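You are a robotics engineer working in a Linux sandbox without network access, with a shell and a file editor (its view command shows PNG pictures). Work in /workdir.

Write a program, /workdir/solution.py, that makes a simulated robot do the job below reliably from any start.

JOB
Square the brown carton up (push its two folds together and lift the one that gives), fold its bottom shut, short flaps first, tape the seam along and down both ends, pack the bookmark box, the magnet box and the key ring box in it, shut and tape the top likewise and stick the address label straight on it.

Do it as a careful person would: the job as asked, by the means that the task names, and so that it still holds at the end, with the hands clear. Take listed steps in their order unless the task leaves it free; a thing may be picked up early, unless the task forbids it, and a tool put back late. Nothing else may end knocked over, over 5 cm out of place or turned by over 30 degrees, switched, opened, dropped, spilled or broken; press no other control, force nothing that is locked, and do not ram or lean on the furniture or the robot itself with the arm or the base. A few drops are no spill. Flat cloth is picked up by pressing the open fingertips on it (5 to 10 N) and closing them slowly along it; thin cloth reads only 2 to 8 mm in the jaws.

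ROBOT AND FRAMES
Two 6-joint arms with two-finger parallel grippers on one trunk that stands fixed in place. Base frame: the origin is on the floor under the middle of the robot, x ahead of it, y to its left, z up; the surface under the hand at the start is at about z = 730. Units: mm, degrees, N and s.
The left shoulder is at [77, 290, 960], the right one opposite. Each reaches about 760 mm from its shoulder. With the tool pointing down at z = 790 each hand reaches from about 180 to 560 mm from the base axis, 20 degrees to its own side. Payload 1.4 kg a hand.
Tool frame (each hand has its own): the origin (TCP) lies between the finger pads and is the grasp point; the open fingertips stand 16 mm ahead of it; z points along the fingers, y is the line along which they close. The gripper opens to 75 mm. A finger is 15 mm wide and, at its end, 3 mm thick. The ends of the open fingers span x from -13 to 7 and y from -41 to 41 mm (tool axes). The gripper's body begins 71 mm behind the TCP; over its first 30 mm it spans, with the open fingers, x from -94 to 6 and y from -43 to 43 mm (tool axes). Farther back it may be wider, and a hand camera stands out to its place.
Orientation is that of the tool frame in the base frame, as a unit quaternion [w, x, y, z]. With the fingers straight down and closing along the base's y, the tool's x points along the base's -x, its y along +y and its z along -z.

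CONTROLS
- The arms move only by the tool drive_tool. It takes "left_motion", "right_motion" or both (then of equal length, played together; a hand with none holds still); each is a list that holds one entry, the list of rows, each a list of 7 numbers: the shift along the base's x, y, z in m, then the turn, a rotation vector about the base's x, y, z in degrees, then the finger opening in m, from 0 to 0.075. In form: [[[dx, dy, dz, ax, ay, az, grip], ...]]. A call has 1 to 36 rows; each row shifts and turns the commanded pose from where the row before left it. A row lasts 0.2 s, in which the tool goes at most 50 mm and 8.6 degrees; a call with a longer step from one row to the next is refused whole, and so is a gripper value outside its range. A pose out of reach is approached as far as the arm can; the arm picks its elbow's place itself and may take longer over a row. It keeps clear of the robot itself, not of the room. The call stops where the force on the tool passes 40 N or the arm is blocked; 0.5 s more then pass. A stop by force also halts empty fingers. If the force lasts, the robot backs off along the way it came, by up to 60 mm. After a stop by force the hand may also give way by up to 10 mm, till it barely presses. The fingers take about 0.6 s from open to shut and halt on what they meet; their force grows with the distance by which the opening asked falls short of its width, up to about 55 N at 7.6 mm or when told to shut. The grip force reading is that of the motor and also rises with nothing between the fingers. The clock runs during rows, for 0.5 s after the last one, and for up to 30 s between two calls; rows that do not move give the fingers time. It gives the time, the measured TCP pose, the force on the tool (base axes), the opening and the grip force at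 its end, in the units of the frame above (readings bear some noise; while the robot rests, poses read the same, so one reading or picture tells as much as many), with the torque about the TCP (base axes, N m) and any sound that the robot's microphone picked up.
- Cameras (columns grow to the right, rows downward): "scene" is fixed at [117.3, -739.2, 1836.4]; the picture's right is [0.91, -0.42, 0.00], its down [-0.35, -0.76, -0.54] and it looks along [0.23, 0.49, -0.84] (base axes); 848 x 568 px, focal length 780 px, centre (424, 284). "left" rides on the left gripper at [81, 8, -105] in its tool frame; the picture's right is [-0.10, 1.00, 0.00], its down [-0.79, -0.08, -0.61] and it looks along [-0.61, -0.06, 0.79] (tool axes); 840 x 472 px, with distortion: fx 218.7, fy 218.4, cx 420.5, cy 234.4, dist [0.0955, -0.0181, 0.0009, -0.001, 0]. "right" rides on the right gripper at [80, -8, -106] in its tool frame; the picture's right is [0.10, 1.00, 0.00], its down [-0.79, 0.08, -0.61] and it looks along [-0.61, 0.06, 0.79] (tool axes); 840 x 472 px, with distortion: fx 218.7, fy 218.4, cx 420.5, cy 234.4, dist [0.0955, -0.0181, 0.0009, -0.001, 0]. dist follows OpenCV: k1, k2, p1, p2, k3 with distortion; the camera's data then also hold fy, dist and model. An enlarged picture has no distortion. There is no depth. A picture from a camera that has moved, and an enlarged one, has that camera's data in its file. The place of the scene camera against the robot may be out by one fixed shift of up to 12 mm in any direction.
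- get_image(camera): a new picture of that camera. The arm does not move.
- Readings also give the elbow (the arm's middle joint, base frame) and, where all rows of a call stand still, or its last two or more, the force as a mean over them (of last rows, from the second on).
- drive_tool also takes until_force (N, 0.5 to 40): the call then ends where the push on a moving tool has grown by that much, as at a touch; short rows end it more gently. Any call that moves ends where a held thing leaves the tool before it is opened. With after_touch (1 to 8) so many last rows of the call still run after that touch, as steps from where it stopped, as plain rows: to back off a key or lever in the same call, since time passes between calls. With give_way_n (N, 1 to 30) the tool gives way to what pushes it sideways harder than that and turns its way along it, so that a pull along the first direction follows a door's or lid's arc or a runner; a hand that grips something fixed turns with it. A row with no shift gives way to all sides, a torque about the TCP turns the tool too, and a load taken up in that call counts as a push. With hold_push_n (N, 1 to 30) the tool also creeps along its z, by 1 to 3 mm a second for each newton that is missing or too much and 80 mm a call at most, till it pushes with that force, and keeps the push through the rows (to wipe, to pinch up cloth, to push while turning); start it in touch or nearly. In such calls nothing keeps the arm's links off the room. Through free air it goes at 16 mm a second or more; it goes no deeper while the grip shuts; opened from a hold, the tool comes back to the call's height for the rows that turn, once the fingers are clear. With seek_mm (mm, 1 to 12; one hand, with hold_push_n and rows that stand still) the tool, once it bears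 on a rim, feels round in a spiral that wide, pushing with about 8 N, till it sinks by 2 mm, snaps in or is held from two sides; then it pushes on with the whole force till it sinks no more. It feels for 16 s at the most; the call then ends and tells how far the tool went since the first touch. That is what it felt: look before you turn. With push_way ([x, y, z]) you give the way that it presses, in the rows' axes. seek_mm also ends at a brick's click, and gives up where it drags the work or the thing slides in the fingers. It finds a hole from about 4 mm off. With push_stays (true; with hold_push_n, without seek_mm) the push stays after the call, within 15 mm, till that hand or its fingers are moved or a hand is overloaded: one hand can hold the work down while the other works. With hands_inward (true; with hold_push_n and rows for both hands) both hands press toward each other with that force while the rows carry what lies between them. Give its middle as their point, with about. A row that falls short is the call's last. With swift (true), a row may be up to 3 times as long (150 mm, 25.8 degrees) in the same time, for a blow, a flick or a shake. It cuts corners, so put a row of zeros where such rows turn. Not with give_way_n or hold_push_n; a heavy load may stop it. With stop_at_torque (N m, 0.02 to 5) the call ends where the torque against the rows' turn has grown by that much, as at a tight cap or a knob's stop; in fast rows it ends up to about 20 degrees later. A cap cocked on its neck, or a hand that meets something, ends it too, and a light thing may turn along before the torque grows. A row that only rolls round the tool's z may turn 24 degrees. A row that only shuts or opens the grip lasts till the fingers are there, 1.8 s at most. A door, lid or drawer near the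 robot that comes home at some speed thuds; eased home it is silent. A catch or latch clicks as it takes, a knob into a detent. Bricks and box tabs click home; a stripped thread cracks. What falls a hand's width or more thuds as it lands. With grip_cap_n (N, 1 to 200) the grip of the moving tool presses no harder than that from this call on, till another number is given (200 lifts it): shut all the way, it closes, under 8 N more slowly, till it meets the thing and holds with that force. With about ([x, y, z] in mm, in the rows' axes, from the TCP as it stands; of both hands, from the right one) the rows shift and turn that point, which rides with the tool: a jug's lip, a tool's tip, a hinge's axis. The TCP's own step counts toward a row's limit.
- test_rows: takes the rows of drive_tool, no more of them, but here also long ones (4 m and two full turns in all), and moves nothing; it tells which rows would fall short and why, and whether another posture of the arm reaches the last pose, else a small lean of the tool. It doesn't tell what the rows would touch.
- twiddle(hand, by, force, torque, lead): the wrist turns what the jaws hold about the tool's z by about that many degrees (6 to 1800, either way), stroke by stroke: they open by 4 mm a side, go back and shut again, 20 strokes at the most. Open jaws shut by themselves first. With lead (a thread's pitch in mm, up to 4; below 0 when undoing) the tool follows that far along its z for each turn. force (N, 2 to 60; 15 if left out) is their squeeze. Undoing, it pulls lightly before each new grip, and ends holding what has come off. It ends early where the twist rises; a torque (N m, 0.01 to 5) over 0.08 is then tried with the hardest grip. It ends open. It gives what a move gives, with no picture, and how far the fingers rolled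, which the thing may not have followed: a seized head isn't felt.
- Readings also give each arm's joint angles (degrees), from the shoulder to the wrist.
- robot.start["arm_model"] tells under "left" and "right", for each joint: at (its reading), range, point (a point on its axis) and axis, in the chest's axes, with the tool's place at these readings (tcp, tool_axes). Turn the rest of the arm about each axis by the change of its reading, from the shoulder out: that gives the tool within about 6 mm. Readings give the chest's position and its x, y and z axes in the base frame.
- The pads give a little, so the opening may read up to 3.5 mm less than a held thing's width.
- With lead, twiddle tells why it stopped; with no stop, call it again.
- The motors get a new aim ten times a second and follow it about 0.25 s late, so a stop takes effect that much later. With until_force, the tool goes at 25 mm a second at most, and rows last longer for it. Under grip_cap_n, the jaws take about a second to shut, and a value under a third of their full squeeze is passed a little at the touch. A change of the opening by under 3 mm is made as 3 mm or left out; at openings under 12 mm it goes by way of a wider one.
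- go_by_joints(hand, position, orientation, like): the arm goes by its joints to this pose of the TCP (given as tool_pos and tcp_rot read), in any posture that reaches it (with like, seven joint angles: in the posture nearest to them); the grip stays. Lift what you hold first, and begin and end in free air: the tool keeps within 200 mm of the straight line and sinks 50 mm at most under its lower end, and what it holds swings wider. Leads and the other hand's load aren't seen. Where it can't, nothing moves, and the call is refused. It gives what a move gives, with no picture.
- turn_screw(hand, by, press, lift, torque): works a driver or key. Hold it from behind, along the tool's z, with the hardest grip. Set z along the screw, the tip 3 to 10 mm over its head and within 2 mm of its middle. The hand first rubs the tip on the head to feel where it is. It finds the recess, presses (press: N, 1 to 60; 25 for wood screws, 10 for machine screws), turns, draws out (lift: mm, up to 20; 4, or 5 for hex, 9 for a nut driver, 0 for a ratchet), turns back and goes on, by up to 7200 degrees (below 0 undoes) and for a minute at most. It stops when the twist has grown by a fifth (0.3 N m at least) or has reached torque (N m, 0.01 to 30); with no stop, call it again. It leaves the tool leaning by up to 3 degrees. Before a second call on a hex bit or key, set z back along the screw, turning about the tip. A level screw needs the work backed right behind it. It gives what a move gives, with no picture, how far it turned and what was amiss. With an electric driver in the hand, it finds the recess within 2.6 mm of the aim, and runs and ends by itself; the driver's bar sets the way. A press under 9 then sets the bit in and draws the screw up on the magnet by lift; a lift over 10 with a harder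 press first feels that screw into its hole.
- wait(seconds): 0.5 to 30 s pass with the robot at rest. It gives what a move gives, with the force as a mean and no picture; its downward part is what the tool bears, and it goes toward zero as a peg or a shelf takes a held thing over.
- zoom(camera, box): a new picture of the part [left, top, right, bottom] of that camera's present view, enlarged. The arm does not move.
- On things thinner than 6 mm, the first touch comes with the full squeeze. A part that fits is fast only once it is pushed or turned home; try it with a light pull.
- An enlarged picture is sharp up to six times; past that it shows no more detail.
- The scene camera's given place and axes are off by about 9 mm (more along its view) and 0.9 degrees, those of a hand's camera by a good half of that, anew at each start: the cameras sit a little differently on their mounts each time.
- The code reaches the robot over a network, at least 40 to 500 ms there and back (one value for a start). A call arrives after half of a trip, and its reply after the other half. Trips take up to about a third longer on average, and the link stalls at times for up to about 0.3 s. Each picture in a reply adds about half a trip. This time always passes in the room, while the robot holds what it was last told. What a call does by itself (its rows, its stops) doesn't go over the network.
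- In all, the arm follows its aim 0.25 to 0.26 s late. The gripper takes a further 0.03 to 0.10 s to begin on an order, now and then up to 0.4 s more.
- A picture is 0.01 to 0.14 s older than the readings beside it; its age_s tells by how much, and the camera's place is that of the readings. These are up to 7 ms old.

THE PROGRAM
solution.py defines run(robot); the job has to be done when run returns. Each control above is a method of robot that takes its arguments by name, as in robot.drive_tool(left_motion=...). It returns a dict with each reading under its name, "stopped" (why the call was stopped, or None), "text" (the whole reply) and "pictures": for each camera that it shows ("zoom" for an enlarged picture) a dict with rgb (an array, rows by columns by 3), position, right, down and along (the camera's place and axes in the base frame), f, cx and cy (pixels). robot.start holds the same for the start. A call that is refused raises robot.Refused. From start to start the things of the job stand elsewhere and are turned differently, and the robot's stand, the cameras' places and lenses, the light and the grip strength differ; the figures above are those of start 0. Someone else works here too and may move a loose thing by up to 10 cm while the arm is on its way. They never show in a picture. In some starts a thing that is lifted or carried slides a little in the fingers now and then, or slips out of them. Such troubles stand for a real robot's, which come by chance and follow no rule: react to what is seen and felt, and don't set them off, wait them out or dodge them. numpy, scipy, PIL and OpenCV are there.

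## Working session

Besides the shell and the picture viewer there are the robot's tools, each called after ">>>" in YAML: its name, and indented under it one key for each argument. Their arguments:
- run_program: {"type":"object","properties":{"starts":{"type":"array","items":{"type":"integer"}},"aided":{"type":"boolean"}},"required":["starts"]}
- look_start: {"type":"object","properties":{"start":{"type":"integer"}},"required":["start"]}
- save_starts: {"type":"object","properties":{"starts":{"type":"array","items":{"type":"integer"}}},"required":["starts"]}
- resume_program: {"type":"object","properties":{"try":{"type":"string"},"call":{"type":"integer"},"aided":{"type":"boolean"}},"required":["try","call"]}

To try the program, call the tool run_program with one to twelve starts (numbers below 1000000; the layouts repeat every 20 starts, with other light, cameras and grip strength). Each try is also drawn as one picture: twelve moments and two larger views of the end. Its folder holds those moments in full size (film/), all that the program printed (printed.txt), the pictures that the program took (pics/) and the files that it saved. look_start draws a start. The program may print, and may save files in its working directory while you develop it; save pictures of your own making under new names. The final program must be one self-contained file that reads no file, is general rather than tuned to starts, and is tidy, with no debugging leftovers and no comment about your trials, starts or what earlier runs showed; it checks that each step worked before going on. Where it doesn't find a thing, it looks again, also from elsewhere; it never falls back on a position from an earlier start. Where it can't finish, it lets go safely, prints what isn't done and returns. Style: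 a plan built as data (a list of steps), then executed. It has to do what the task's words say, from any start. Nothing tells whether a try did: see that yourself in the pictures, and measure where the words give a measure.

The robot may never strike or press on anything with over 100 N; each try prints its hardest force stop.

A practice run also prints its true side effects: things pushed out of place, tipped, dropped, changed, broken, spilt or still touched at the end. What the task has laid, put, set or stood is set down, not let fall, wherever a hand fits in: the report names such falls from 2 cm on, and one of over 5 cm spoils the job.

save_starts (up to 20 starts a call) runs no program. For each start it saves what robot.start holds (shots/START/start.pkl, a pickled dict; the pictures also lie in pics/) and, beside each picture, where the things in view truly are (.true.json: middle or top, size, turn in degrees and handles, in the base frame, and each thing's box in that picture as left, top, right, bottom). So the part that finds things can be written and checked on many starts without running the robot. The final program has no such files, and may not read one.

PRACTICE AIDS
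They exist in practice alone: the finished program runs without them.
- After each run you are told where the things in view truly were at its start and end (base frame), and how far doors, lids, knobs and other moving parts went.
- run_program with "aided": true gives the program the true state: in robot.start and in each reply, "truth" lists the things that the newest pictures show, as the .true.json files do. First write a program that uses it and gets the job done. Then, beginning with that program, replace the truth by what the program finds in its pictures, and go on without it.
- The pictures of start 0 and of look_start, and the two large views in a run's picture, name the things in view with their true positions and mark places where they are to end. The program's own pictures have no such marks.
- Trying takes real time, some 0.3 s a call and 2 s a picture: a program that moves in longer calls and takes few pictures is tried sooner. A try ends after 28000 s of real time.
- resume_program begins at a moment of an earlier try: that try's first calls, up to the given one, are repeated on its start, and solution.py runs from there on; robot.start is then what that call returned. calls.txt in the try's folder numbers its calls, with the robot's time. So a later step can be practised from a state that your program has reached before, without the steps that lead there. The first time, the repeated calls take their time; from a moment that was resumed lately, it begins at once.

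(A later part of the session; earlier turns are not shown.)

>>> run_program:
  starts: [1,4,5,9,12,15,18,19]
  aided: true

```text
start 1: the program ran to its end; ended at 179 s after 78 calls; force stops 0; side effects: none; picture: runs/071_start1/film.png
truly, at the start (base frame, mm): brown carton middle [322.0, -190.0, 732.0], turned -129.0 degrees; bookmark box middle [321.0, 203.0, 742.0], turned 0.0 degrees; brown carton inside top [287.0, -162.0, 813.0], turned -129.0 degrees; magnet box middle [349.0, 119.0, 746.0], turned -173.0 degrees; key ring box middle [222.0, 60.0, 744.0], turned 163.0 degrees; address label middle [515.0, 87.0, 805.0], turned -108.0 degrees; brown carton left wall middle [341.0, -167.0, 738.0], turned to 2.0 degrees (shut 90.0, open 0.0); brown carton left top flap middle [409.0, -221.0, 738.0], turned to 0.0 degrees (shut 90.0, open 0.0); brown carton front top flap middle [393.0, -247.0, 732.0], turned to 0.0 degrees (shut 90.0, open 0.0); brown carton back wall middle [222.0, -315.0, 741.0], turned to 178.0 degrees (shut 90.0, open 0.0); brown carton left bottom flap middle [272.0, -112.0, 738.0], turned to 0.0 degrees (shut 90.0, open 0.0); brown carton front bottom flap middle [251.0, -133.0, 732.0], turned to 0.0 degrees (shut 90.0, open 0.0); brown carton back top flap middle [293.0, -372.0, 741.0], turned to 0.0 degrees (shut 90.0, open 0.0); brown carton right wall middle [203.0, -339.0, 735.0], turned to 2.0 degrees (shut 90.0, open 0.0); brown carton back bottom flap middle [151.0, -258.0, 741.0], turned to 0.0 degrees (shut 90.0, open 0.0); brown carton right top flap middle [271.0, -393.0, 735.0], turned to -0.0 degrees (shut 90.0, open 0.0)
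truly, at the end (base frame, mm): brown carton middle [322.0, -190.0, 732.0], turned -129.0 degrees; bookmark box middle [321.0, 203.0, 742.0], turned 0.0 degrees; brown carton inside top [287.0, -162.0, 813.0], turned -129.0 degrees; magnet box middle [349.0, 119.0, 746.0], turned -173.0 degrees; key ring box middle [222.0, 60.0, 744.0], turned 163.0 degrees; address label middle [515.0, 87.0, 805.0], turned -108.0 degrees; label feeder middle [540.0, 79.0, 767.0], turned -108.0 degrees; brown carton left bottom flap middle [272.0, -112.0, 738.0], turned to 0.0 degrees (shut 90.0, open 0.0); brown carton left wall middle [341.0, -167.0, 738.0], turned to 2.0 degrees (shut 90.0, open 0.0); brown carton front bottom flap middle [251.0, -133.0, 732.0], turned to 0.0 degrees (shut 90.0, open 0.0); brown carton left top flap middle [409.0, -221.0, 738.0], turned to 0.0 degrees (shut 90.0, open 0.0); brown carton front top flap middle [393.0, -247.0, 732.0], turned to 0.0 degrees (shut 90.0, open 0.0); leaflet middle [592.0, -245.0, 863.0], turned -90.0 degrees; brown carton back bottom flap middle [151.0, -258.0, 741.0], turned to 0.0 degrees (shut 90.0, open 0.0)
truly, parts that move: brown carton left wall turns from 90 (shut) to 0 (open) degrees: 2 at the start, 2 to 2 on the way, 2 at the end; brown carton left top flap turns from 90 (shut) to 0 (open) degrees: 0 at the start, 0 to 0 on the way, 0 at the end; brown carton front top flap turns from 90 (shut) to 0 (open) degrees: 0 at the start, 0 to 0 on the way, 0 at the end; brown carton back wall turns from 90 (shut) to 0 (open) degrees: 178 at the start, 178 to 178 on the way, 178 at the end; brown carton left bottom flap turns from 90 (shut) to 0 (open) degrees: 0 at the start, 0 to 0 on the way, 0 at the end; brown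 carton front bottom flap turns from 90 (shut) to 0 (open) degrees: 0 at the start, 0 to 0 on the way, 0 at the end; brown carton back top flap turns from 90 (shut) to 0 (open) degrees: 0 at the start, 0 to 0 on the way, 0 at the end; brown carton right wall turns from 90 (shut) to 0 (open) degrees: 2 at the start, 2 to 2 on the way, 2 at the end

start 4: the program ran to its end; ended at 116 s after 52 calls; force stops 0; side effects: none; picture: runs/071_start4/film.png
truly, at the start (base frame, mm): brown carton middle [379.0, -208.0, 732.0], turned -102.0 degrees; bookmark box middle [258.0, 106.0, 742.0], turned -116.0 degrees; brown carton inside top [336.0, -199.0, 813.0], turned -102.0 degrees; magnet box middle [443.0, 44.0, 746.0], turned 67.0 degrees; key ring box middle [224.0, -41.0, 744.0], turned 67.0 degrees; address label middle [553.0, 64.0, 805.0], turned -77.0 degrees; brown carton left bottom flap middle [300.0, -161.0, 738.0], turned to 0.0 degrees (shut 90.0, open 0.0); brown carton left wall middle [386.0, -179.0, 738.0], turned to 2.0 degrees (shut 90.0, open 0.0); brown carton front bottom flap middle [290.0, -189.0, 732.0], turned to 0.0 degrees (shut 90.0, open 0.0); chipboard gift tag middle [240.0, 540.0, 761.0], turned -7.0 degrees; kitchen scale tare button middle [265.0, 624.0, 779.0], slid to -0.0 (shut 0.0, open 2.0); brown carton back bottom flap middle [256.0, -345.0, 741.0], turned to 0.0 degrees (shut 90.0, open 0.0); brown carton back wall middle [345.0, -365.0, 741.0], turned to 178.0 degrees (shut 90.0, open 0.0); brown carton left top flap middle [471.0, -197.0, 738.0], turned to 0.0 degrees (shut 90.0, open 0.0); brown carton front top flap middle [468.0, -228.0, 732.0], turned to 0.0 degrees (shut 90.0, open 0.0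); brown carton right bottom flap middle [254.0, -376.0, 735.0], turned to -0.0 degrees (shut 90.0, open 0.0)
truly, at the end (base frame, mm): brown carton middle [379.0, -208.0, 732.0], turned -102.0 degrees; bookmark box middle [258.0, 106.0, 742.0], turned -116.0 degrees; brown carton inside top [336.0, -199.0, 813.0], turned -102.0 degrees; magnet box middle [443.0, 44.0, 746.0], turned 67.0 degrees; key ring box middle [224.0, -41.0, 744.0], turned 67.0 degrees; address label middle [553.0, 64.0, 805.0], turned -77.0 degrees; chipboard gift tag middle [240.0, 540.0, 761.0], turned -7.0 degrees; brown carton right bottom flap middle [254.0, -376.0, 735.0], turned to -0.0 degrees (shut 90.0, open 0.0); brown carton back bottom flap middle [256.0, -345.0, 741.0], turned to 0.0 degrees (shut 90.0, open 0.0); brown carton right wall middle [339.0, -394.0, 735.0], turned to 2.0 degrees (shut 90.0, open 0.0); teal tape gun middle [343.0, -658.0, 759.0], turned 18.0 degrees; brown carton back wall middle [345.0, -365.0, 741.0], turned to 178.0 degrees (shut 90.0, open 0.0); brown carton right top flap middle [424.0, -413.0, 735.0], turned to -0.0 degrees (shut 90.0, open 0.0); brown carton back top flap middle [435.0, -384.0, 741.0], turned to 0.0 degrees (shut 90.0, open 0.0)
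truly, parts that move: brown carton left bottom flap turns from 90 (shut) to 0 (open) degrees: 0 at the start, 0 to 0 on the way, 0 at the end; brown carton left wall turns from 90 (shut) to 0 (open) degrees: 2 at the start, 2 to 2 on the way, 2 at the end; brown carton front bottom flap turns from 90 (shut) to 0 (open) degrees: 0 at the start, 0 to 0 on the way, 0 at the end; kitchen scale tare button slides from 0 (shut) to 2 (open) mm: -0 at the start, -0 to -0 on the way, -0 at the end; brown carton back bottom flap turns from 90 (shut) to 0 (open) degrees: 0 at the start, 0 to 0 on the way, 0 at the end; brown carton back wall turns from 90 (shut) to 0 (open) degrees: 178 at the start, 178 to 178 on the way, 178 at the end; brown carton left top flap turns from 90 (shut) to 0 (open) degrees: 0 at the start, 0 to 0 on the way, 0 at the end; brown carton front top flap turns from 90 (shut) to 0 (open) degrees: 0 at the start, 0 to 0 on the way, 0 at the end

start 5: the program ran to its end; ended at 148 s after 63 calls; force stops 0; side effects: none; picture: runs/071_start5/film.png
truly, at the start (base frame, mm): brown carton middle [334.0, -268.0, 732.0], turned -97.0 degrees; bookmark box middle [234.0, -16.0, 742.0], turned 101.0 degrees; brown carton inside top [290.0, -263.0, 813.0], turned -97.0 degrees; magnet box middle [324.0, -22.0, 746.0], turned 102.0 degrees; key ring box middle [281.0, 121.0, 744.0], turned 172.0 degrees; address label middle [431.0, 93.0, 805.0], turned -87.0 degrees; brown carton left wall middle [338.0, -239.0, 738.0], turned to 2.0 degrees (shut 90.0, open 0.0); brown carton front bottom flap middle [243.0, -257.0, 732.0], turned to 0.0 degrees (shut 90.0, open 0.0); brown carton left bottom flap middle [251.0, -227.0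, 738.0], turned to 0.0 degrees (shut 90.0, open 0.0); brown carton back wall middle [313.0, -427.0, 741.0], turned to 178.0 degrees (shut 90.0, open 0.0); brown carton left top flap middle [425.0, -250.0, 738.0], turned to 0.0 degrees (shut 90.0, open 0.0); brown carton back bottom flap middle [223.0, -415.0, 741.0], turned to 0.0 degrees (shut 90.0, open 0.0); brown carton front top flap middle [425.0, -280.0, 732.0], turned to 0.0 degrees (shut 90.0, open 0.0); brown carton right wall middle [309.0, -457.0, 735.0], turned to 2.0 degrees (shut 90.0, open 0.0); brown carton back top flap middle [404.0, -439.0, 741.0], turned to 0.0 degrees (shut 90.0, open 0.0); brown carton right bottom flap middle [223.0, -446.0, 735.0], turned to -0.0 degrees (shut 90.0, open 0.0)
truly, at the end (base frame, mm): brown carton middle [334.0, -268.0, 732.0], turned -97.0 degrees; bookmark box middle [234.0, -16.0, 742.0], turned 101.0 degrees; brown carton inside top [290.0, -263.0, 813.0], turned -97.0 degrees; magnet box middle [324.0, -22.0, 746.0], turned 102.0 degrees; key ring box middle [281.0, 121.0, 744.0], turned 172.0 degrees; address label middle [431.0, 93.0, 805.0], turned -87.0 degrees; label feeder middle [457.0, 94.0, 767.0], turned -87.0 degrees; brown carton left wall middle [338.0, -239.0, 738.0], turned to 2.0 degrees (shut 90.0, open 0.0); brown carton left top flap middle [425.0, -250.0, 738.0], turned to 0.0 degrees (shut 90.0, open 0.0); brown carton left bottom flap middle [251.0, -227.0, 738.0], turned to 0.0 degrees (shut 90.0, open 0.0); brown carton front top flap middle [425.0, -280.0, 732.0], turned to 0.0 degrees (shut 90.0, open 0.0); brown carton front bottom flap middle [243.0, -257.0, 732.0], turned to 0.0 degrees (shut 90.0, open 0.0); leaflet middle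 [619.0, -269.0, 863.0], turned -98.0 degrees
truly, parts that move: brown carton left wall turns from 90 (shut) to 0 (open) degrees: 2 at the start, 2 to 2 on the way, 2 at the end; brown carton front bottom flap turns from 90 (shut) to 0 (open) degrees: 0 at the start, 0 to 0 on the way, 0 at the end; brown carton left bottom flap turns from 90 (shut) to 0 (open) degrees: 0 at the start, 0 to 0 on the way, 0 at the end; brown carton back wall turns from 90 (shut) to 0 (open) degrees: 178 at the start, 178 to 178 on the way, 178 at the end; brown carton left top flap turns from 90 (shut) to 0 (open) degrees: 0 at the start, 0 to 0 on the way, 0 at the end; brown carton back bottom flap turns from 90 (shut) to 0 (open) degrees: 0 at the start, 0 to 0 on the way, 0 at the end; brown carton front top flap turns from 90 (shut) to 0 (open) degrees: 0 at the start, 0 to 0 on the way, 0 at the end; brown carton right wall turns from 90 (shut) to 0 (open) degrees: 2 at the start, 2 to 2 on the way, 2 at the end

start 9: the program ran to its end; ended at 129 s after 67 calls; force stops 0; side effects: none; picture: runs/071_start9/film.png
truly, at the start (base frame, mm): bookmark box middle [338.0, 107.0, 742.0], turned -168.0 degrees; brown carton inside top [355.0, -217.0, 813.0], turned -83.0 degrees; magnet box middle [382.0, -41.0, 746.0], turned 1.0 degrees; key ring box middle [235.0, -62.0, 744.0], turned 22.0 degrees; address label middle [558.0, 3.0, 805.0], turned -88.0 degrees; chipboard gift tag middle [240.0, 540.0, 761.0], turned -7.0 degrees; brown carton left bottom flap middle [309.0, -192.0, 738.0], turned to 0.0 degrees (shut 90.0, open 0.0); brown carton front bottom flap middle [309.0, -223.0, 732.0], turned to 0.0 degrees (shut 90.0, open 0.0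); brown carton left wall middle [396.0, -182.0, 738.0], turned to 2.0 degrees (shut 90.0, open 0.0); kitchen scale tare button middle [265.0, 624.0, 779.0], slid to -0.0 (shut 0.0, open 2.0); brown carton back bottom flap middle [328.0, -381.0, 741.0], turned to 0.0 degrees (shut 90.0, open 0.0); brown carton back wall middle [419.0, -370.0, 741.0], turned to 178.0 degrees (shut 90.0, open 0.0); brown carton left top flap middle [483.0, -171.0, 738.0], turned to 0.0 degrees (shut 90.0, open 0.0); brown carton right bottom flap middle [335.0, -411.0, 735.0], turned to -0.0 degrees (shut 90.0, open 0.0); brown carton front top flap middle [490.0, -201.0, 732.0], turned to 0.0 degrees (shut 90.0, open 0.0); brown carton right wall middle [422.0, -400.0, 735.0], turned to 2.0 degrees (shut 90.0, open 0.0)
truly, at the end (base frame, mm): brown carton middle [399.0, -212.0, 732.0], turned -83.0 degrees; bookmark box middle [338.0, 107.0, 742.0], turned -168.0 degrees; brown carton inside top [355.0, -217.0, 813.0], turned -83.0 degrees; magnet box middle [382.0, -41.0, 746.0], turned 1.0 degrees; key ring box middle [235.0, -62.0, 744.0], turned 22.0 degrees; address label middle [558.0, 3.0, 805.0], turned -88.0 degrees; chipboard gift tag middle [240.0, 540.0, 761.0], turned -7.0 degrees; kitchen scale tare button middle [265.0, 624.0, 779.0], slid to -0.0 (shut 0.0, open 2.0); kitchen scale middle [210.0, 710.0, 769.0], turned 0.0 degrees; brown carton right bottom flap middle [335.0, -411.0, 735.0], turned to -0.0 degrees (shut 90.0, open 0.0); brown carton back bottom flap middle [328.0, -381.0, 741.0], turned to 0.0 degrees (shut 90.0, open 0.0); teal tape gun middle [356.0, -603.0, 759.0], turned -7.0 degrees; brown carton right wall middle [422.0, -400.0, 735.0],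 turned to 2.0 degrees (shut 90.0, open 0.0); brown carton back wall middle [419.0, -370.0, 741.0], turned to 178.0 degrees (shut 90.0, open 0.0); brown carton front bottom flap middle [309.0, -223.0, 732.0], turned to 0.0 degrees (shut 90.0, open 0.0); brown carton left bottom flap middle [309.0, -192.0, 738.0], turned to 0.0 degrees (shut 90.0, open 0.0)
truly, parts that move: brown carton left bottom flap turns from 90 (shut) to 0 (open) degrees: 0 at the start, 0 to 0 on the way, 0 at the end; brown carton front bottom flap turns from 90 (shut) to 0 (open) degrees: 0 at the start, 0 to 0 on the way, 0 at the end; brown carton left wall turns from 90 (shut) to 0 (open) degrees: 2 at the start, 2 to 2 on the way, 2 at the end; kitchen scale tare button slides from 0 (shut) to 2 (open) mm: -0 at the start, -0 to -0 on the way, -0 at the end; brown carton back bottom flap turns from 90 (shut) to 0 (open) degrees: 0 at the start, 0 to 0 on the way, 0 at the end; brown carton back wall turns from 90 (shut) to 0 (open) degrees: 178 at the start, 178 to 178 on the way, 178 at the end; brown carton left top flap turns from 90 (shut) to 0 (open) degrees: 0 at the start, 0 to 0 on the way, 0 at the end; brown carton right bottom flap turns from 90 (shut) to 0 (open) degrees: -0 at the start, -0 to -0 on the way, -0 at the end

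start 12: the program ran to its end; ended at 121 s after 57 calls; force stops 0; side effects: none; picture: runs/071_start12/film.png
truly, at the start (base frame, mm): brown carton middle [460.0, -220.0, 732.0], turned -90.0 degrees; bookmark box middle [357.0, 6.0, 742.0], turned -96.0 degrees; brown carton inside top [415.0, -220.0, 813.0], turned -90.0 degrees; magnet box middle [558.0, -1.0, 746.0], turned 129.0 degrees; key ring box middle [564.0, 141.0, 744.0], turned -3.0 degrees; address label middle [708.0, 17.0, 805.0], turned -120.0 degrees; brown carton left bottom flap middle [372.0, -190.0, 738.0], turned to 0.0 degrees (shut 90.0, open 0.0); brown carton front bottom flap middle [368.0, -220.0, 732.0], turned to 0.0 degrees (shut 90.0, open 0.0); brown carton back bottom flap middle [368.0, -380.0, 741.0], turned to 0.0 degrees (shut 90.0, open 0.0); brown carton left wall middle [460.0, -190.0, 738.0], turned to 2.0 degrees (shut 90.0, open 0.0); chipboard gift tag middle [220.0, 540.0, 761.0], turned 6.0 degrees; brown carton right bottom flap middle [372.0, -410.0, 735.0], turned to -0.0 degrees (shut 90.0, open 0.0); chipboard gift tag middle [390.0, 540.0, 761.0], turned -7.0 degrees; brown carton back wall middle [459.0, -380.0, 741.0], turned to 178.0 degrees (shut 90.0, open 0.0); brown carton right wall middle [459.0, -410.0, 735.0], turned to 2.0 degrees (shut 90.0, open 0.0); brown carton left top flap middle [547.0, -190.0, 738.0], turned to 0.0 degrees (shut 90.0, open 0.0)
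truly, at the end (base frame, mm): brown carton middle [460.0, -220.0, 732.0], turned -90.0 degrees; bookmark box middle [357.0, 6.0, 742.0], turned -96.0 degrees; brown carton inside top [415.0, -220.0, 813.0], turned -90.0 degrees; magnet box middle [558.0, -1.0, 746.0], turned 129.0 degrees; key ring box middle [564.0, 141.0, 744.0], turned -3.0 degrees; address label middle [708.0, 17.0, 805.0], turned -120.0 degrees; brown carton right bottom flap middle [372.0, -410.0, 735.0], turned to -0.0 degrees (shut 90.0, open 0.0); brown carton back bottom flap middle [368.0, -380.0, 741.0], turned to 0.0 degrees (shut 90.0, open 0.0); brown carton right wall middle [459.0, -410.0, 735.0], turned to 2.0 degrees (shut 90.0, open 0.0); brown carton back wall middle [459.0, -380.0, 741.0], turned to 178.0 degrees (shut 90.0, open 0.0)
truly, parts that move: brown carton left bottom flap turns from 90 (shut) to 0 (open) degrees: 0 at the start, 0 to 0 on the way, 0 at the end; brown carton front bottom flap turns from 90 (shut) to 0 (open) degrees: 0 at the start, 0 to 0 on the way, 0 at the end; brown carton back bottom flap turns from 90 (shut) to 0 (open) degrees: 0 at the start, 0 to 0 on the way, 0 at the end; brown carton left wall turns from 90 (shut) to 0 (open) degrees: 2 at the start, 2 to 2 on the way, 2 at the end; brown carton right bottom flap turns from 90 (shut) to 0 (open) degrees: -0 at the start, -0 to -0 on the way, -0 at the end; brown carton back wall turns from 90 (shut) to 0 (open) degrees: 178 at the start, 178 to 178 on the way, 178 at the end; brown carton right wall turns from 90 (shut) to 0 (open) degrees: 2 at the start, 2 to 2 on the way, 2 at the end; brown carton left top flap turns from 90 (shut) to 0 (open) degrees: 0 at the start, 0 to 0 on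 the way, 0 at the end

start 15: the program ran to its end; ended at 138 s after 60 calls; force stops 0; side effects: none; picture: runs/071_start15/film.png
truly, at the start (base frame, mm): brown carton middle [500.0, -220.0, 732.0], turned -90.0 degrees; bookmark box middle [479.0, 127.0, 742.0], turned 170.0 degrees; brown carton inside top [455.0, -220.0, 813.0], turned -90.0 degrees; magnet box middle [533.0, -39.0, 746.0], turned -101.0 degrees; key ring box middle [432.0, 20.0, 744.0], turned 178.0 degrees; address label middle [675.0, 20.0, 805.0], turned -90.0 degrees; chipboard gift tag middle [390.0, 540.0, 761.0], turned -7.0 degrees; kitchen scale tare button middle [415.0, 624.0, 779.0], slid to -0.0 (shut 0.0, open 2.0); chipboard gift tag middle [220.0, 540.0, 761.0], turned 6.0 degrees; kitchen scale middle [360.0, 710.0, 769.0], turned 0.0 degrees; brown carton left bottom flap middle [413.0, -190.0, 738.0], turned to 0.0 degrees (shut 90.0, open 0.0); brown carton front bottom flap middle [409.0, -220.0, 732.0], turned to 0.0 degrees (shut 90.0, open 0.0); brown carton left wall middle [500.0, -190.0, 738.0], turned to 2.0 degrees (shut 90.0, open 0.0); brown carton back bottom flap middle [409.0, -380.0, 741.0], turned to 0.0 degrees (shut 90.0, open 0.0); brown carton right bottom flap middle [413.0, -410.0, 735.0], turned to -0.0 degrees (shut 90.0, open 0.0); brown carton back wall middle [500.0, -380.0, 741.0], turned to 178.0 degrees (shut 90.0, open 0.0)
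truly, at the end (base frame, mm): brown carton middle [500.0, -220.0, 732.0], turned -90.0 degrees; bookmark box middle [479.0, 127.0, 742.0], turned 170.0 degrees; brown carton inside top [455.0, -220.0, 813.0], turned -90.0 degrees; magnet box middle [533.0, -39.0, 746.0], turned -101.0 degrees; key ring box middle [432.0, 20.0, 744.0], turned 178.0 degrees; address label middle [675.0, 20.0, 805.0], turned -90.0 degrees; brown carton right bottom flap middle [413.0, -410.0, 735.0], turned to -0.0 degrees (shut 90.0, open 0.0); brown carton back bottom flap middle [409.0, -380.0, 741.0], turned to 0.0 degrees (shut 90.0, open 0.0); brown carton right wall middle [500.0, -410.0, 735.0], turned to 2.0 degrees (shut 90.0, open 0.0); brown carton back wall middle [500.0, -380.0, 741.0], turned to 178.0 degrees (shut 90.0, open 0.0)
truly, parts that move: kitchen scale tare button slides from 0 (shut) to 2 (open) mm: -0 at the start, -0 to -0 on the way, -0 at the end; brown carton left bottom flap turns from 90 (shut) to 0 (open) degrees: 0 at the start, 0 to 0 on the way, 0 at the end; brown carton front bottom flap turns from 90 (shut) to 0 (open) degrees: 0 at the start, 0 to 0 on the way, 0 at the end; brown carton left wall turns from 90 (shut) to 0 (open) degrees: 2 at the start, 2 to 2 on the way, 2 at the end; brown carton back bottom flap turns from 90 (shut) to 0 (open) degrees: 0 at the start, 0 to 0 on the way, 0 at the end; brown carton right bottom flap turns from 90 (shut) to 0 (open) degrees: -0 at the start, -0 to -0 on the way, -0 at the end; brown carton back wall turns from 90 (shut) to 0 (open) degrees: 178 at the start, 178 to 178 on the way, 178 at the end; brown carton right wall turns from 90 (shut) to 0 (open) degrees: 2 at the start, 2 to 2 on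 the way, 2 at the end

start 18: the program ran to its end; ended at 151 s after 60 calls; force stops 0; side effects: none; picture: runs/071_start18/film.png
truly, at the start (base frame, mm): brown carton middle [329.0, -267.0, 732.0], turned -84.0 degrees; bookmark box middle [264.0, 142.0, 742.0], turned -30.0 degrees; brown carton inside top [285.0, -271.0, 813.0], turned -84.0 degrees; magnet box middle [403.0, -23.0, 746.0], turned 31.0 degrees; key ring box middle [253.0, -82.0, 744.0], turned 53.0 degrees; address label middle [554.0, -7.0, 805.0], turned -65.0 degrees; brown carton back wall middle [345.0, -426.0, 741.0], turned to 178.0 degrees (shut 90.0, open 0.0); brown carton back bottom flap middle [254.0, -435.0, 741.0], turned to 0.0 degrees (shut 90.0, open 0.0); brown carton back top flap middle [436.0, -417.0, 741.0], turned to 0.0 degrees (shut 90.0, open 0.0); brown carton left wall middle [326.0, -237.0, 738.0], turned to 2.0 degrees (shut 90.0, open 0.0); brown carton front bottom flap middle [238.0, -276.0, 732.0], turned to 0.0 degrees (shut 90.0, open 0.0); brown carton front top flap middle [420.0, -257.0, 732.0], turned to 0.0 degrees (shut 90.0, open 0.0); brown carton left bottom flap middle [239.0, -245.0, 738.0], turned to 0.0 degrees (shut 90.0, open 0.0); brown carton left top flap middle [413.0, -228.0, 738.0], turned to 0.0 degrees (shut 90.0, open 0.0); teal tape gun middle [368.0, -621.0, 759.0], turned 2.0 degrees; leaflet middle [651.0, -356.0, 863.0], turned -93.0 degrees
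truly, at the end (base frame, mm): brown carton middle [329.0, -267.0, 732.0], turned -84.0 degrees; bookmark box middle [264.0, 142.0, 742.0], turned -30.0 degrees; brown carton inside top [285.0, -271.0, 813.0], turned -84.0 degrees; magnet box middle [403.0, -23.0, 746.0], turned 31.0 degrees; key ring box middle [253.0, -82.0, 744.0], turned 53.0 degrees; address label middle [554.0, -7.0, 805.0], turned -65.0 degrees; label feeder middle [578.0, 4.0, 767.0], turned -65.0 degrees; brown carton left top flap middle [413.0, -228.0, 738.0], turned to 0.0 degrees (shut 90.0, open 0.0); brown carton left wall middle [326.0, -237.0, 738.0], turned to 2.0 degrees (shut 90.0, open 0.0); brown carton front top flap middle [420.0, -257.0, 732.0], turned to 0.0 degrees (shut 90.0, open 0.0); brown carton left bottom flap middle [239.0, -245.0, 738.0], turned to 0.0 degrees (shut 90.0, open 0.0); brown carton front bottom flap middle [238.0, -276.0, 732.0], turned to 0.0 degrees (shut 90.0, open 0.0)
truly, parts that move: brown carton back wall turns from 90 (shut) to 0 (open) degrees: 178 at the start, 178 to 178 on the way, 178 at the end; brown carton back bottom flap turns from 90 (shut) to 0 (open) degrees: 0 at the start, 0 to 0 on the way, 0 at the end; brown carton back top flap turns from 90 (shut) to 0 (open) degrees: 0 at the start, 0 to 0 on the way, 0 at the end; brown carton left wall turns from 90 (shut) to 0 (open) degrees: 2 at the start, 2 to 2 on the way, 2 at the end; brown carton front bottom flap turns from 90 (shut) to 0 (open) degrees: 0 at the start, 0 to 0 on the way, 0 at the end; brown carton front top flap turns from 90 (shut) to 0 (open) degrees: 0 at the start, 0 to 0 on the way, 0 at the end; brown carton left bottom flap turns from 90 (shut) to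 0 (open) degrees: 0 at the start, 0 to 0 on the way, 0 at the end; brown carton left top flap turns from 90 (shut) to 0 (open) degrees: 0 at the start, 0 to 0 on the way, 0 at the end

start 19: the program ran to its end; ended at 178 s after 66 calls; force stops 0; side effects: none; picture: runs/071_start19/film.png
truly, at the start (base frame, mm): bookmark box middle [525.0, 237.0, 742.0], turned -41.0 degrees; brown carton inside top [489.0, -94.0, 813.0], turned -119.0 degrees; magnet box middle [525.0, 88.0, 746.0], turned -44.0 degrees; key ring box middle [384.0, 143.0, 744.0], turned 32.0 degrees; address label middle [690.0, 153.0, 805.0], turned -67.0 degrees; brown carton back bottom flap middle [370.0, -211.0, 741.0], turned to 0.0 degrees (shut 90.0, open 0.0); brown carton right bottom flap middle [358.0, -239.0, 735.0], turned to -0.0 degrees (shut 90.0, open 0.0); brown carton front bottom flap middle [448.0, -71.0, 732.0], turned to 0.0 degrees (shut 90.0, open 0.0); brown carton back wall middle [449.0, -256.0, 741.0], turned to 178.0 degrees (shut 90.0, open 0.0); brown carton left bottom flap middle [466.0, -47.0, 738.0], turned to 0.0 degrees (shut 90.0, open 0.0); brown carton right wall middle [434.0, -282.0, 735.0], turned to 2.0 degrees (shut 90.0, open 0.0); brown carton left wall middle [542.0, -90.0, 738.0], turned to 2.0 degrees (shut 90.0, open 0.0); brown carton back top flap middle [529.0, -300.0, 741.0], turned to 0.0 degrees (shut 90.0, open 0.0); brown carton right top flap middle [511.0, -325.0, 735.0], turned to -0.0 degrees (shut 90.0, open 0.0); brown carton front top flap middle [607.0, -161.0, 732.0], turned to 0.0 degrees (shut 90.0, open 0.0); brown carton left top flap middle [619.0, -133.0, 738.0], turned to 0.0 degrees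 (shut 90.0, open 0.0)
truly, at the end (base frame, mm): bookmark box middle [525.0, 237.0, 742.0], turned -41.0 degrees; brown carton inside top [489.0, -94.0, 813.0], turned -119.0 degrees; magnet box middle [525.0, 88.0, 746.0], turned -44.0 degrees; key ring box middle [384.0, 143.0, 744.0], turned 32.0 degrees; address label middle [690.0, 153.0, 805.0], turned -67.0 degrees; brown carton left bottom flap middle [466.0, -47.0, 738.0], turned to 0.0 degrees (shut 90.0, open 0.0); brown carton front bottom flap middle [448.0, -71.0, 732.0], turned to 0.0 degrees (shut 90.0, open 0.0); brown carton left wall middle [542.0, -90.0, 738.0], turned to 2.0 degrees (shut 90.0, open 0.0); brown carton back bottom flap middle [370.0, -211.0, 741.0], turned to 0.0 degrees (shut 90.0, open 0.0); brown carton right bottom flap middle [358.0, -239.0, 735.0], turned to -0.0 degrees (shut 90.0, open 0.0); brown carton left top flap middle [619.0, -133.0, 738.0], turned to 0.0 degrees (shut 90.0, open 0.0); brown carton back wall middle [449.0, -256.0, 741.0], turned to 178.0 degrees (shut 90.0, open 0.0); brown carton front top flap middle [607.0, -161.0, 732.0], turned to 0.0 degrees (shut 90.0, open 0.0); label feeder middle [714.0, 164.0, 767.0], turned -67.0 degrees; brown carton right wall middle [434.0, -282.0, 735.0], turned to 2.0 degrees (shut 90.0, open 0.0); brown carton back top flap middle [529.0, -300.0, 741.0], turned to 0.0 degrees (shut 90.0, open 0.0)
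truly, parts that move: brown carton back bottom flap turns from 90 (shut) to 0 (open) degrees: 0 at the start, 0 to 0 on the way, 0 at the end; brown carton right bottom flap turns from 90 (shut) to 0 (open) degrees: -0 at the start, -0 to -0 on the way, -0 at the end; brown carton front bottom flap turns from 90 (shut) to 0 (open) degrees: 0 at the start, 0 to 0 on the way, 0 at the end; brown carton back wall turns from 90 (shut) to 0 (open) degrees: 178 at the start, 178 to 178 on the way, 178 at the end; brown carton left bottom flap turns from 90 (shut) to 0 (open) degrees: 0 at the start, 0 to 0 on the way, 0 at the end; brown carton right wall turns from 90 (shut) to 0 (open) degrees: 2 at the start, 2 to 2 on the way, 2 at the end; brown carton left wall turns from 90 (shut) to 0 (open) degrees: 2 at the start, 2 to 2 on the way, 2 at the end; brown carton back top flap turns from 90 (shut) to 0 (open) degrees: 0 at the start, 0 to 0 on the way, 0 at the end
```

```bash
cd /workdir/dev; for s in 1 4 5 9 12 15 18 19; do grep -v '^#' ../runs/071_start$s/log.txt; grep '>>' ../runs/071_start$s/log.txt; done; cat > k2.py <<'E'
from off import *
ims=[]
for s in(1,4,5,9,12,15,18,19):
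    r=f'071_start{s}'; rig=obj(r,'rig'); V=views_of(r,rig,range(24)); P=sheet_points(from_above(730,2,far=950,near=80,left=480,right=-860)); S=[]
    for v in V:
        im,ok=v.sample(v.rgb,P); d=np.linalg.norm(P-v.centre,axis=-1); ok&=(v.centre[2]-730)>.45*d; S.append(np.where(ok[...,None],im,np.nan).astype('f4'))
    import warnings; warnings.simplefilter('ignore'); ims.append(np.nan_to_num(np.nanmedian(S,0)).astype('u1'))
    if s==4:
        o=[]
        for v in V[9:12]+V[21:24]:
            im=v.rgb.copy(); m=cv2.resize(np.isfinite(v.free_range).astype('u1'),(840,472),interpolation=0); im[(cv2.dilate(m,None)-m)>0]=(255,0,0); o.append(im)
        save(tile(o,2),'b')
save(tile(ims,3))
E
python3 k2.py
```

```text
cpu 20.283198751 11612 [ 518.6 -458.   766.2] [655.  -29.  990.3]
left [ 1.2 -0.4  0.5 -3.   1.6  0.7] [  82.3    9.1 -105.5] [ 0.   0.7 -0.5  2.7  5.2  1. ]
right [-0.3  0.3 -0.2 -1.2  1.2 -2.4] [  80.9  -14.5 -107. ] [0.  0.4 0.3 3.5 8.8 1.5]
cpu 20.844831969999998 10385 [ 530.3 -521.7  738.4] [700.2 105.5 990.3]
left [-2.1 -0.8  0.8  2.4 -1.   1.5] [  73.4   13.7 -108.2] [0.  1.  0.  4.  8.4 1. ]
right [ 1.3 -0.5  0.3 -1.4 -1.   0.9] [  69.9   -5.4 -102.3] [ 0.   0.8 -0.1  4.9  5.8  1.2]
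cpu 20.344623923 19535 [ 520.9 -445.1  735.1] [694.8 -39.5 989.4]
left [-0.1 -0.2  0.6  0.6  1.1 -0.7] [  82.7    6.8 -104.9] [ 0.   0.9 -0.2  4.5  6.6  1.2]
right [ 0.   0.2  0.1 -0.2 -1.4 -1.4] [  77.6  -13.4 -110.2] [0.  0.5 0.3 4.2 9.8 1.5]
cpu 20.887138450000002 15913 [ 557.4 -520.   728.5] [726.1  68.5 985.7]
left [ 0.1  0.1  0.1 -0.2 -0.1 -3.8] [  75.1    7.3 -111.5] [ 0.   0.9 -0.   3.6  8.9  1.1]
right [ 0.2 -0.2  0.6 -0.8  0.9  6.9] [  79.8  -12.1 -107.4] [0.  0.7 0.4 4.8 3.2 1.2]
cpu 22.569393509 21442 [ 710.9 -725.1  646.9] [912.7 202.3 982.8]
left [-0.1  0.3  0.  -0.8  1.7 -0. ] [  74.7    9.1 -102.5] [ 0.   0.7 -0.1  4.4  7.3  1.2]
right [ 0.8  0.3  0.1 -2.5  0.5  0.2] [  74.7   -5.1 -110.5] [ 0.   0.6 -0.   4.8  4.9  1. ]
cpu 20.296304998 15176 [ 753.6 -576.2  716.9] [922.1  94.1 994.5]
left [ 2.1 -0.8 -0.1 -3.  -0.6  0.7] [ 73.7   3.9 -97.3] [0.  0.8 0.1 2.5 9.3 0.8]
right [-2.5 -0.3  0.   2.5 -0.2  0.5] [ 71.   -8.7 -99.8] [0.  0.6 0.5 5.  6.3 0.9]
cpu 21.875880093 21937 [ 535.7 -541.5  723.1] [709.7  64.3 991.7]
left [ 2.1 -0.7  0.5 -1.8  0.7 -2.5] [  75.1    8.2 -109.7] [0.  0.9 0.1 3.4 8.2 0.7]
right [-1.7  0.1  0.2  2.8 -0.1  1.9] [  76.6   -6.1 -112. ] [0.  0.5 0.5 4.7 6.6 1.3]
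cpu 19.928388382 18830 [ 700.  -595.5  688.8] [938.4 138.5 989. ]
left [ 1.4 -0.8  0.2 -3.   1.3  1.9] [  69.2    3.1 -101.5] [0.  0.9 0.1 4.5 6.5 0.9]
right [-1.  -0.4  0.2 -0.5 -0.1  1.7] [  87.8  -10.8 -107. ] [ 0.   0.9 -0.2  5.4  4.7  1.1]
```

View /workdir/w/a.png

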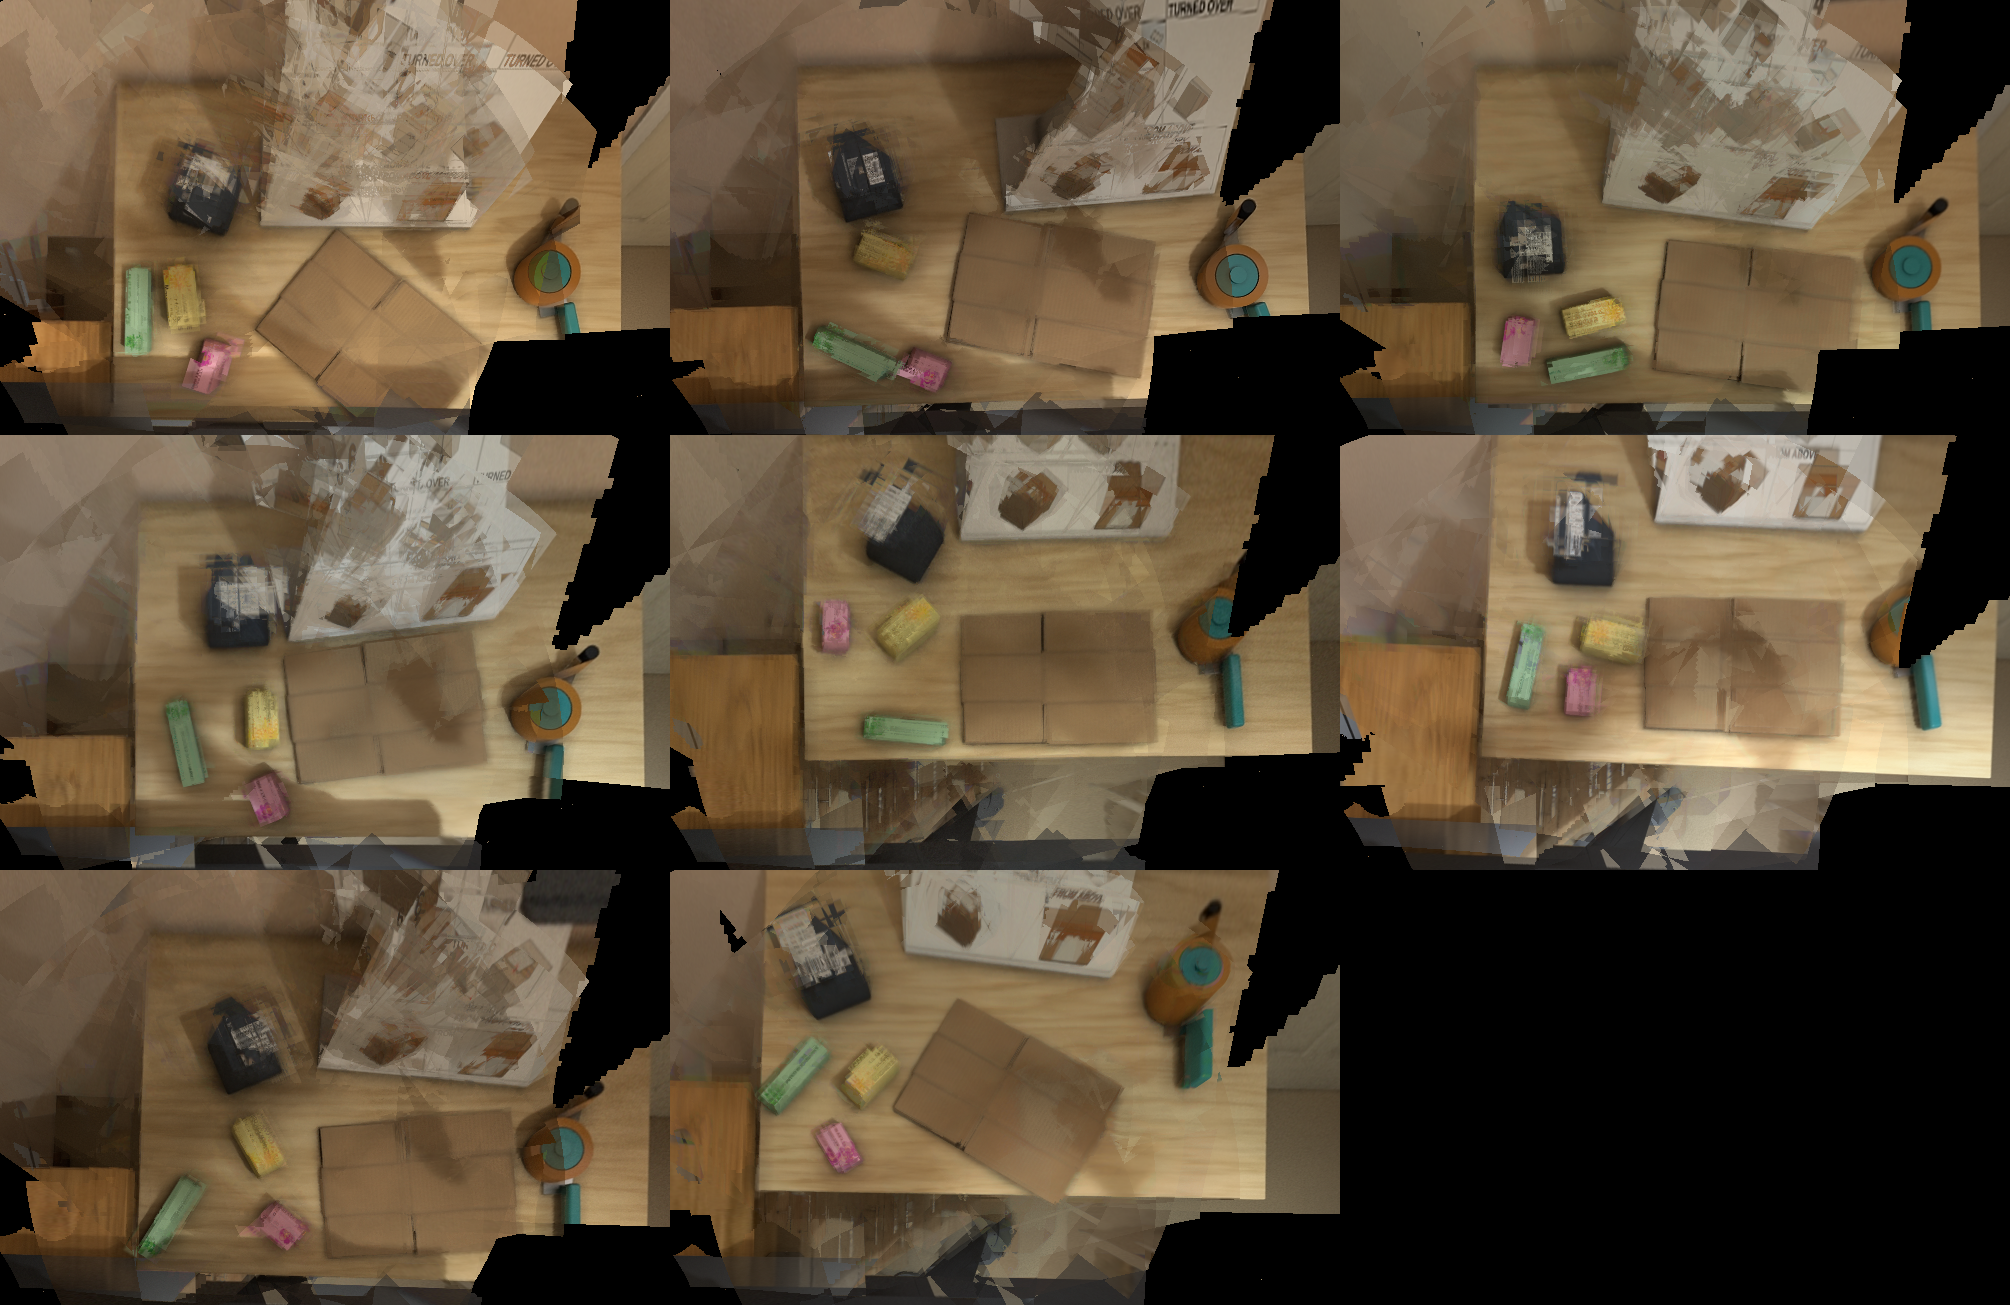

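View /workdir/w/b.png

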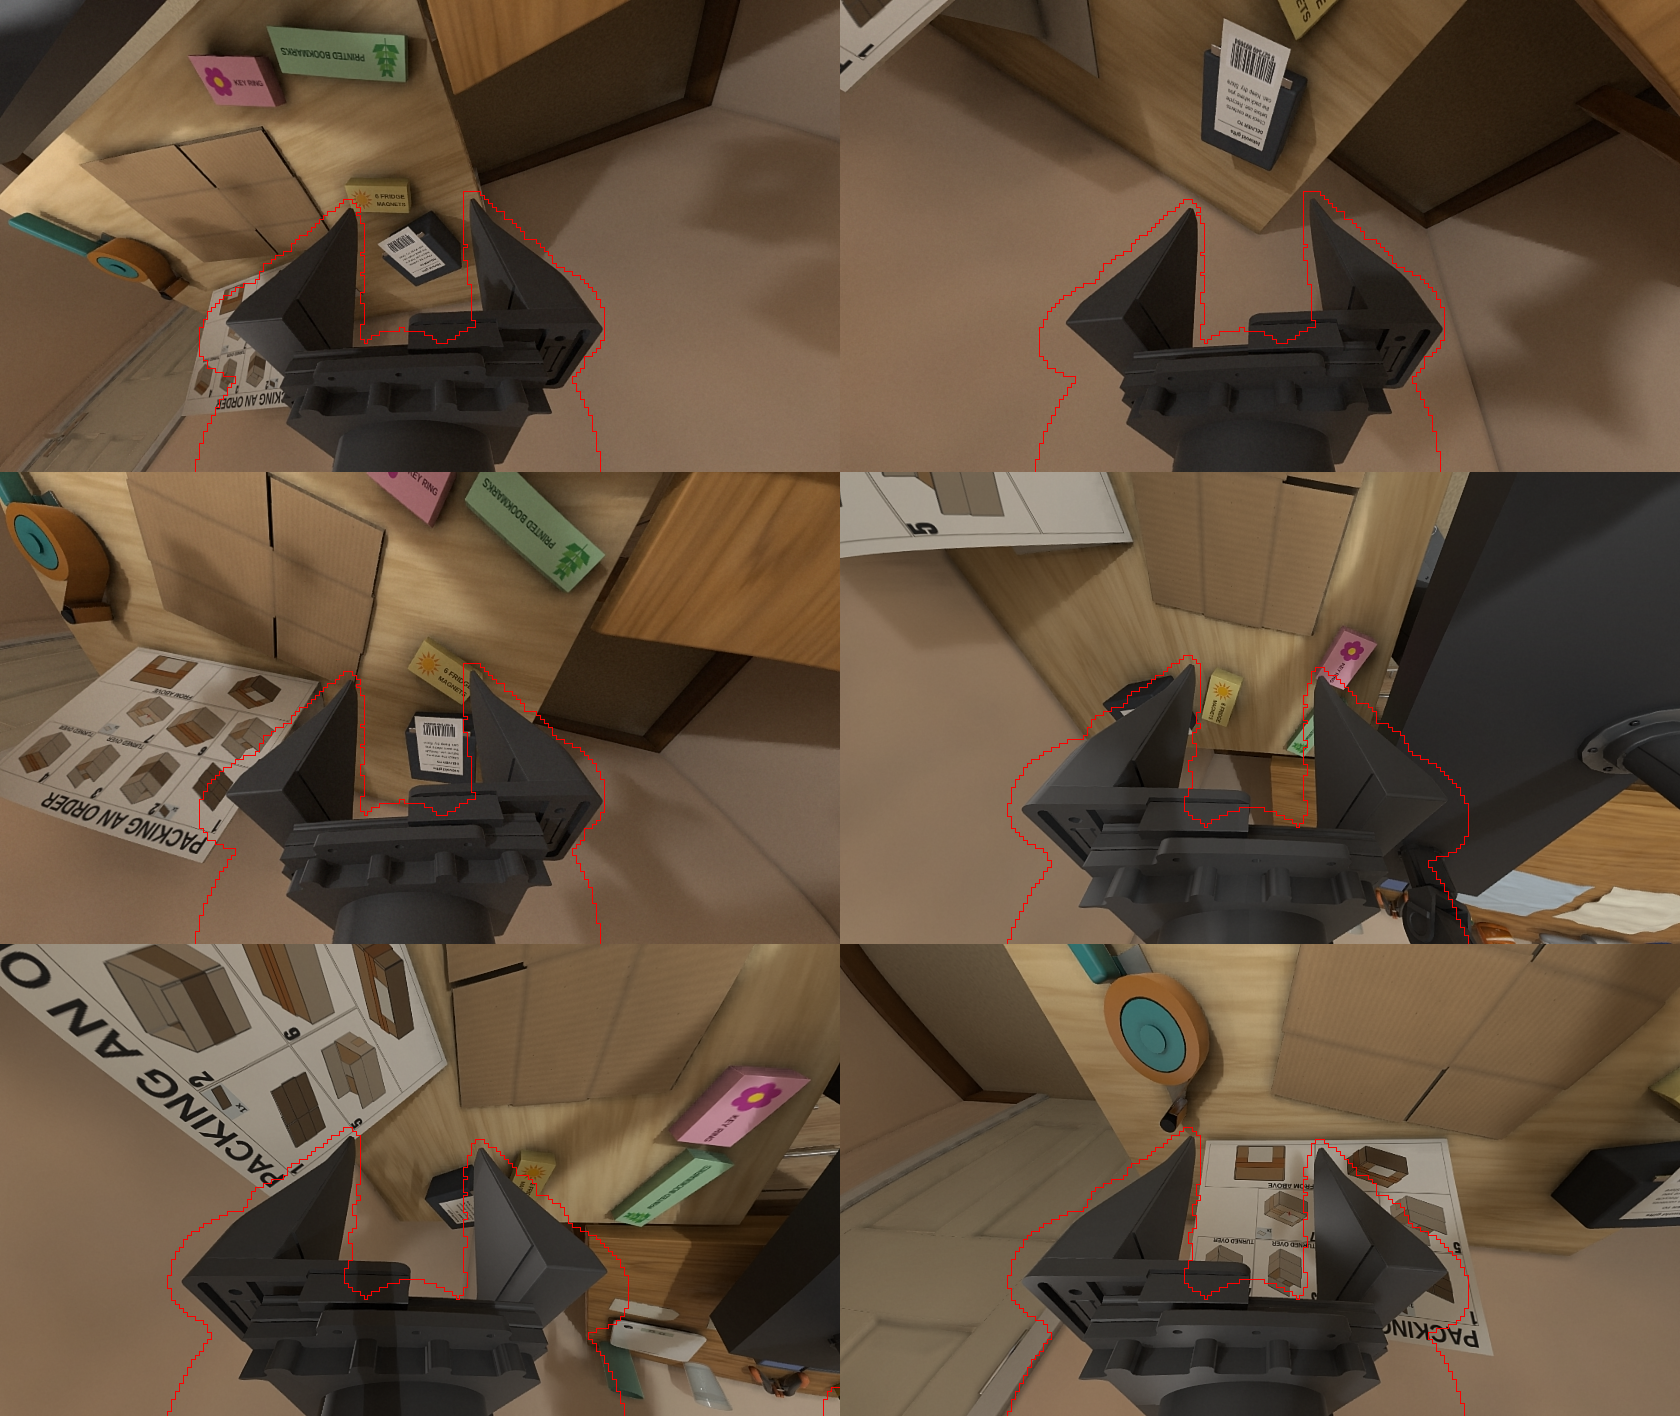

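```bash
cd /workdir/dev; cat > k3.py <<'E'
from off import *
np.set_printoptions(precision=1)
o=[]
for s in(1,4,5,9,12,15,18,19):
    r=f'071_start{s}'; rig=obj(r,'rig'); V=views_of(r,rig)
    for v in V[24:]:
        if len(o)>=4: break
        im=(255*(v.rgb/255.)**.6).astype('u1'); m=cv2.resize(np.isfinite(v.free_range).astype('u1'),(840,472),interpolation=0); im[(cv2.dilate(m,None)-m)>0]=(255,0,0); o.append(im)
    line=''
    for k,h in enumerate(HANDS):
        W=V[12*k:12*k+12]; G=np.array([np.log(v.rgb[...,0].astype('f4')+8) for v in W]); gx=np.mean([cv2.Sobel(cv2.GaussianBlur(g,(0,0),.7),-1,1,0) for g in G],0); g=G.mean(0)
        m=rig[h].model; v=W[0]; tips=[]
        for sy in(-1,1):
            P=vec(7,sy*38.5,16); loc=(P-m.mount_at)@m.mount_axes; px=v.pixels(v.centre+v.rotation@loc); x,y=px.astype(int)
            c=g[y-25:y+25,x-25:x+25]; t=(np.percentile(c,5)+np.percentile(c[:12],50))/2; c=cv2.resize(c,None,fx=4,fy=4,interpolation=cv2.INTER_CUBIC)<t
            ys,xs=np.nonzero(c); top=ys<ys.min()+12; tips.append(vec(xs[top].mean()/4+x-25.4,ys.min()/4+y-25.4)-px)
        line+=f' {h} {tips[0]} {tips[1]} mount {m.mount_at}'
    print(s,line)
save(tile(o,2))
E
python3 k3.py
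```

```text
1  left [-1.9  2.7] [0.7 1.8] mount [  82.3    9.1 -105.5] right [-0.6  2.3] [2.3 2.7] mount [  80.9  -14.5 -107. ]
4  left [0.1 3. ] [2.1 3.3] mount [  73.4   13.7 -108.2] right [-0.9  2.5] [1.5 3.3] mount [  69.9   -5.4 -102.3]
5  left [-2.1  2.5] [0.2 1.3] mount [  82.7    6.8 -104.9] right [-0.8  2.9] [1.9 2.7] mount [  77.6  -13.4 -110.2]
9  left [0.6 2.8] [3.3 3.8] mount [  75.1    7.3 -111.5] right [-0.8  2.4] [1.8 2.9] mount [  79.8  -12.1 -107.4]
12  left [-0.1  1.9] [3.2 2.5] mount [  74.7    9.1 -102.5] right [-0.4  2.3] [3. 3.] mount [  74.7   -5.1 -110.5]
15  left [-1.1  4. ] [1.8 4.2] mount [ 73.7   3.9 -97.3] right [-1.6  2.2] [1.8 2.4] mount [ 71.   -8.7 -99.8]
18  left [-1.1  3.8] [1.6 3.5] mount [  75.1    8.2 -109.7] right [-1.5  1.9] [1.3 2.5] mount [  76.6   -6.1 -112. ]
19  left [-0.8  3.5] [1.7 3.3] mount [  69.2    3.1 -101.5] right [-0.3  1.5] [2.  2.8] mount [  87.8  -10.8 -107. ]
```

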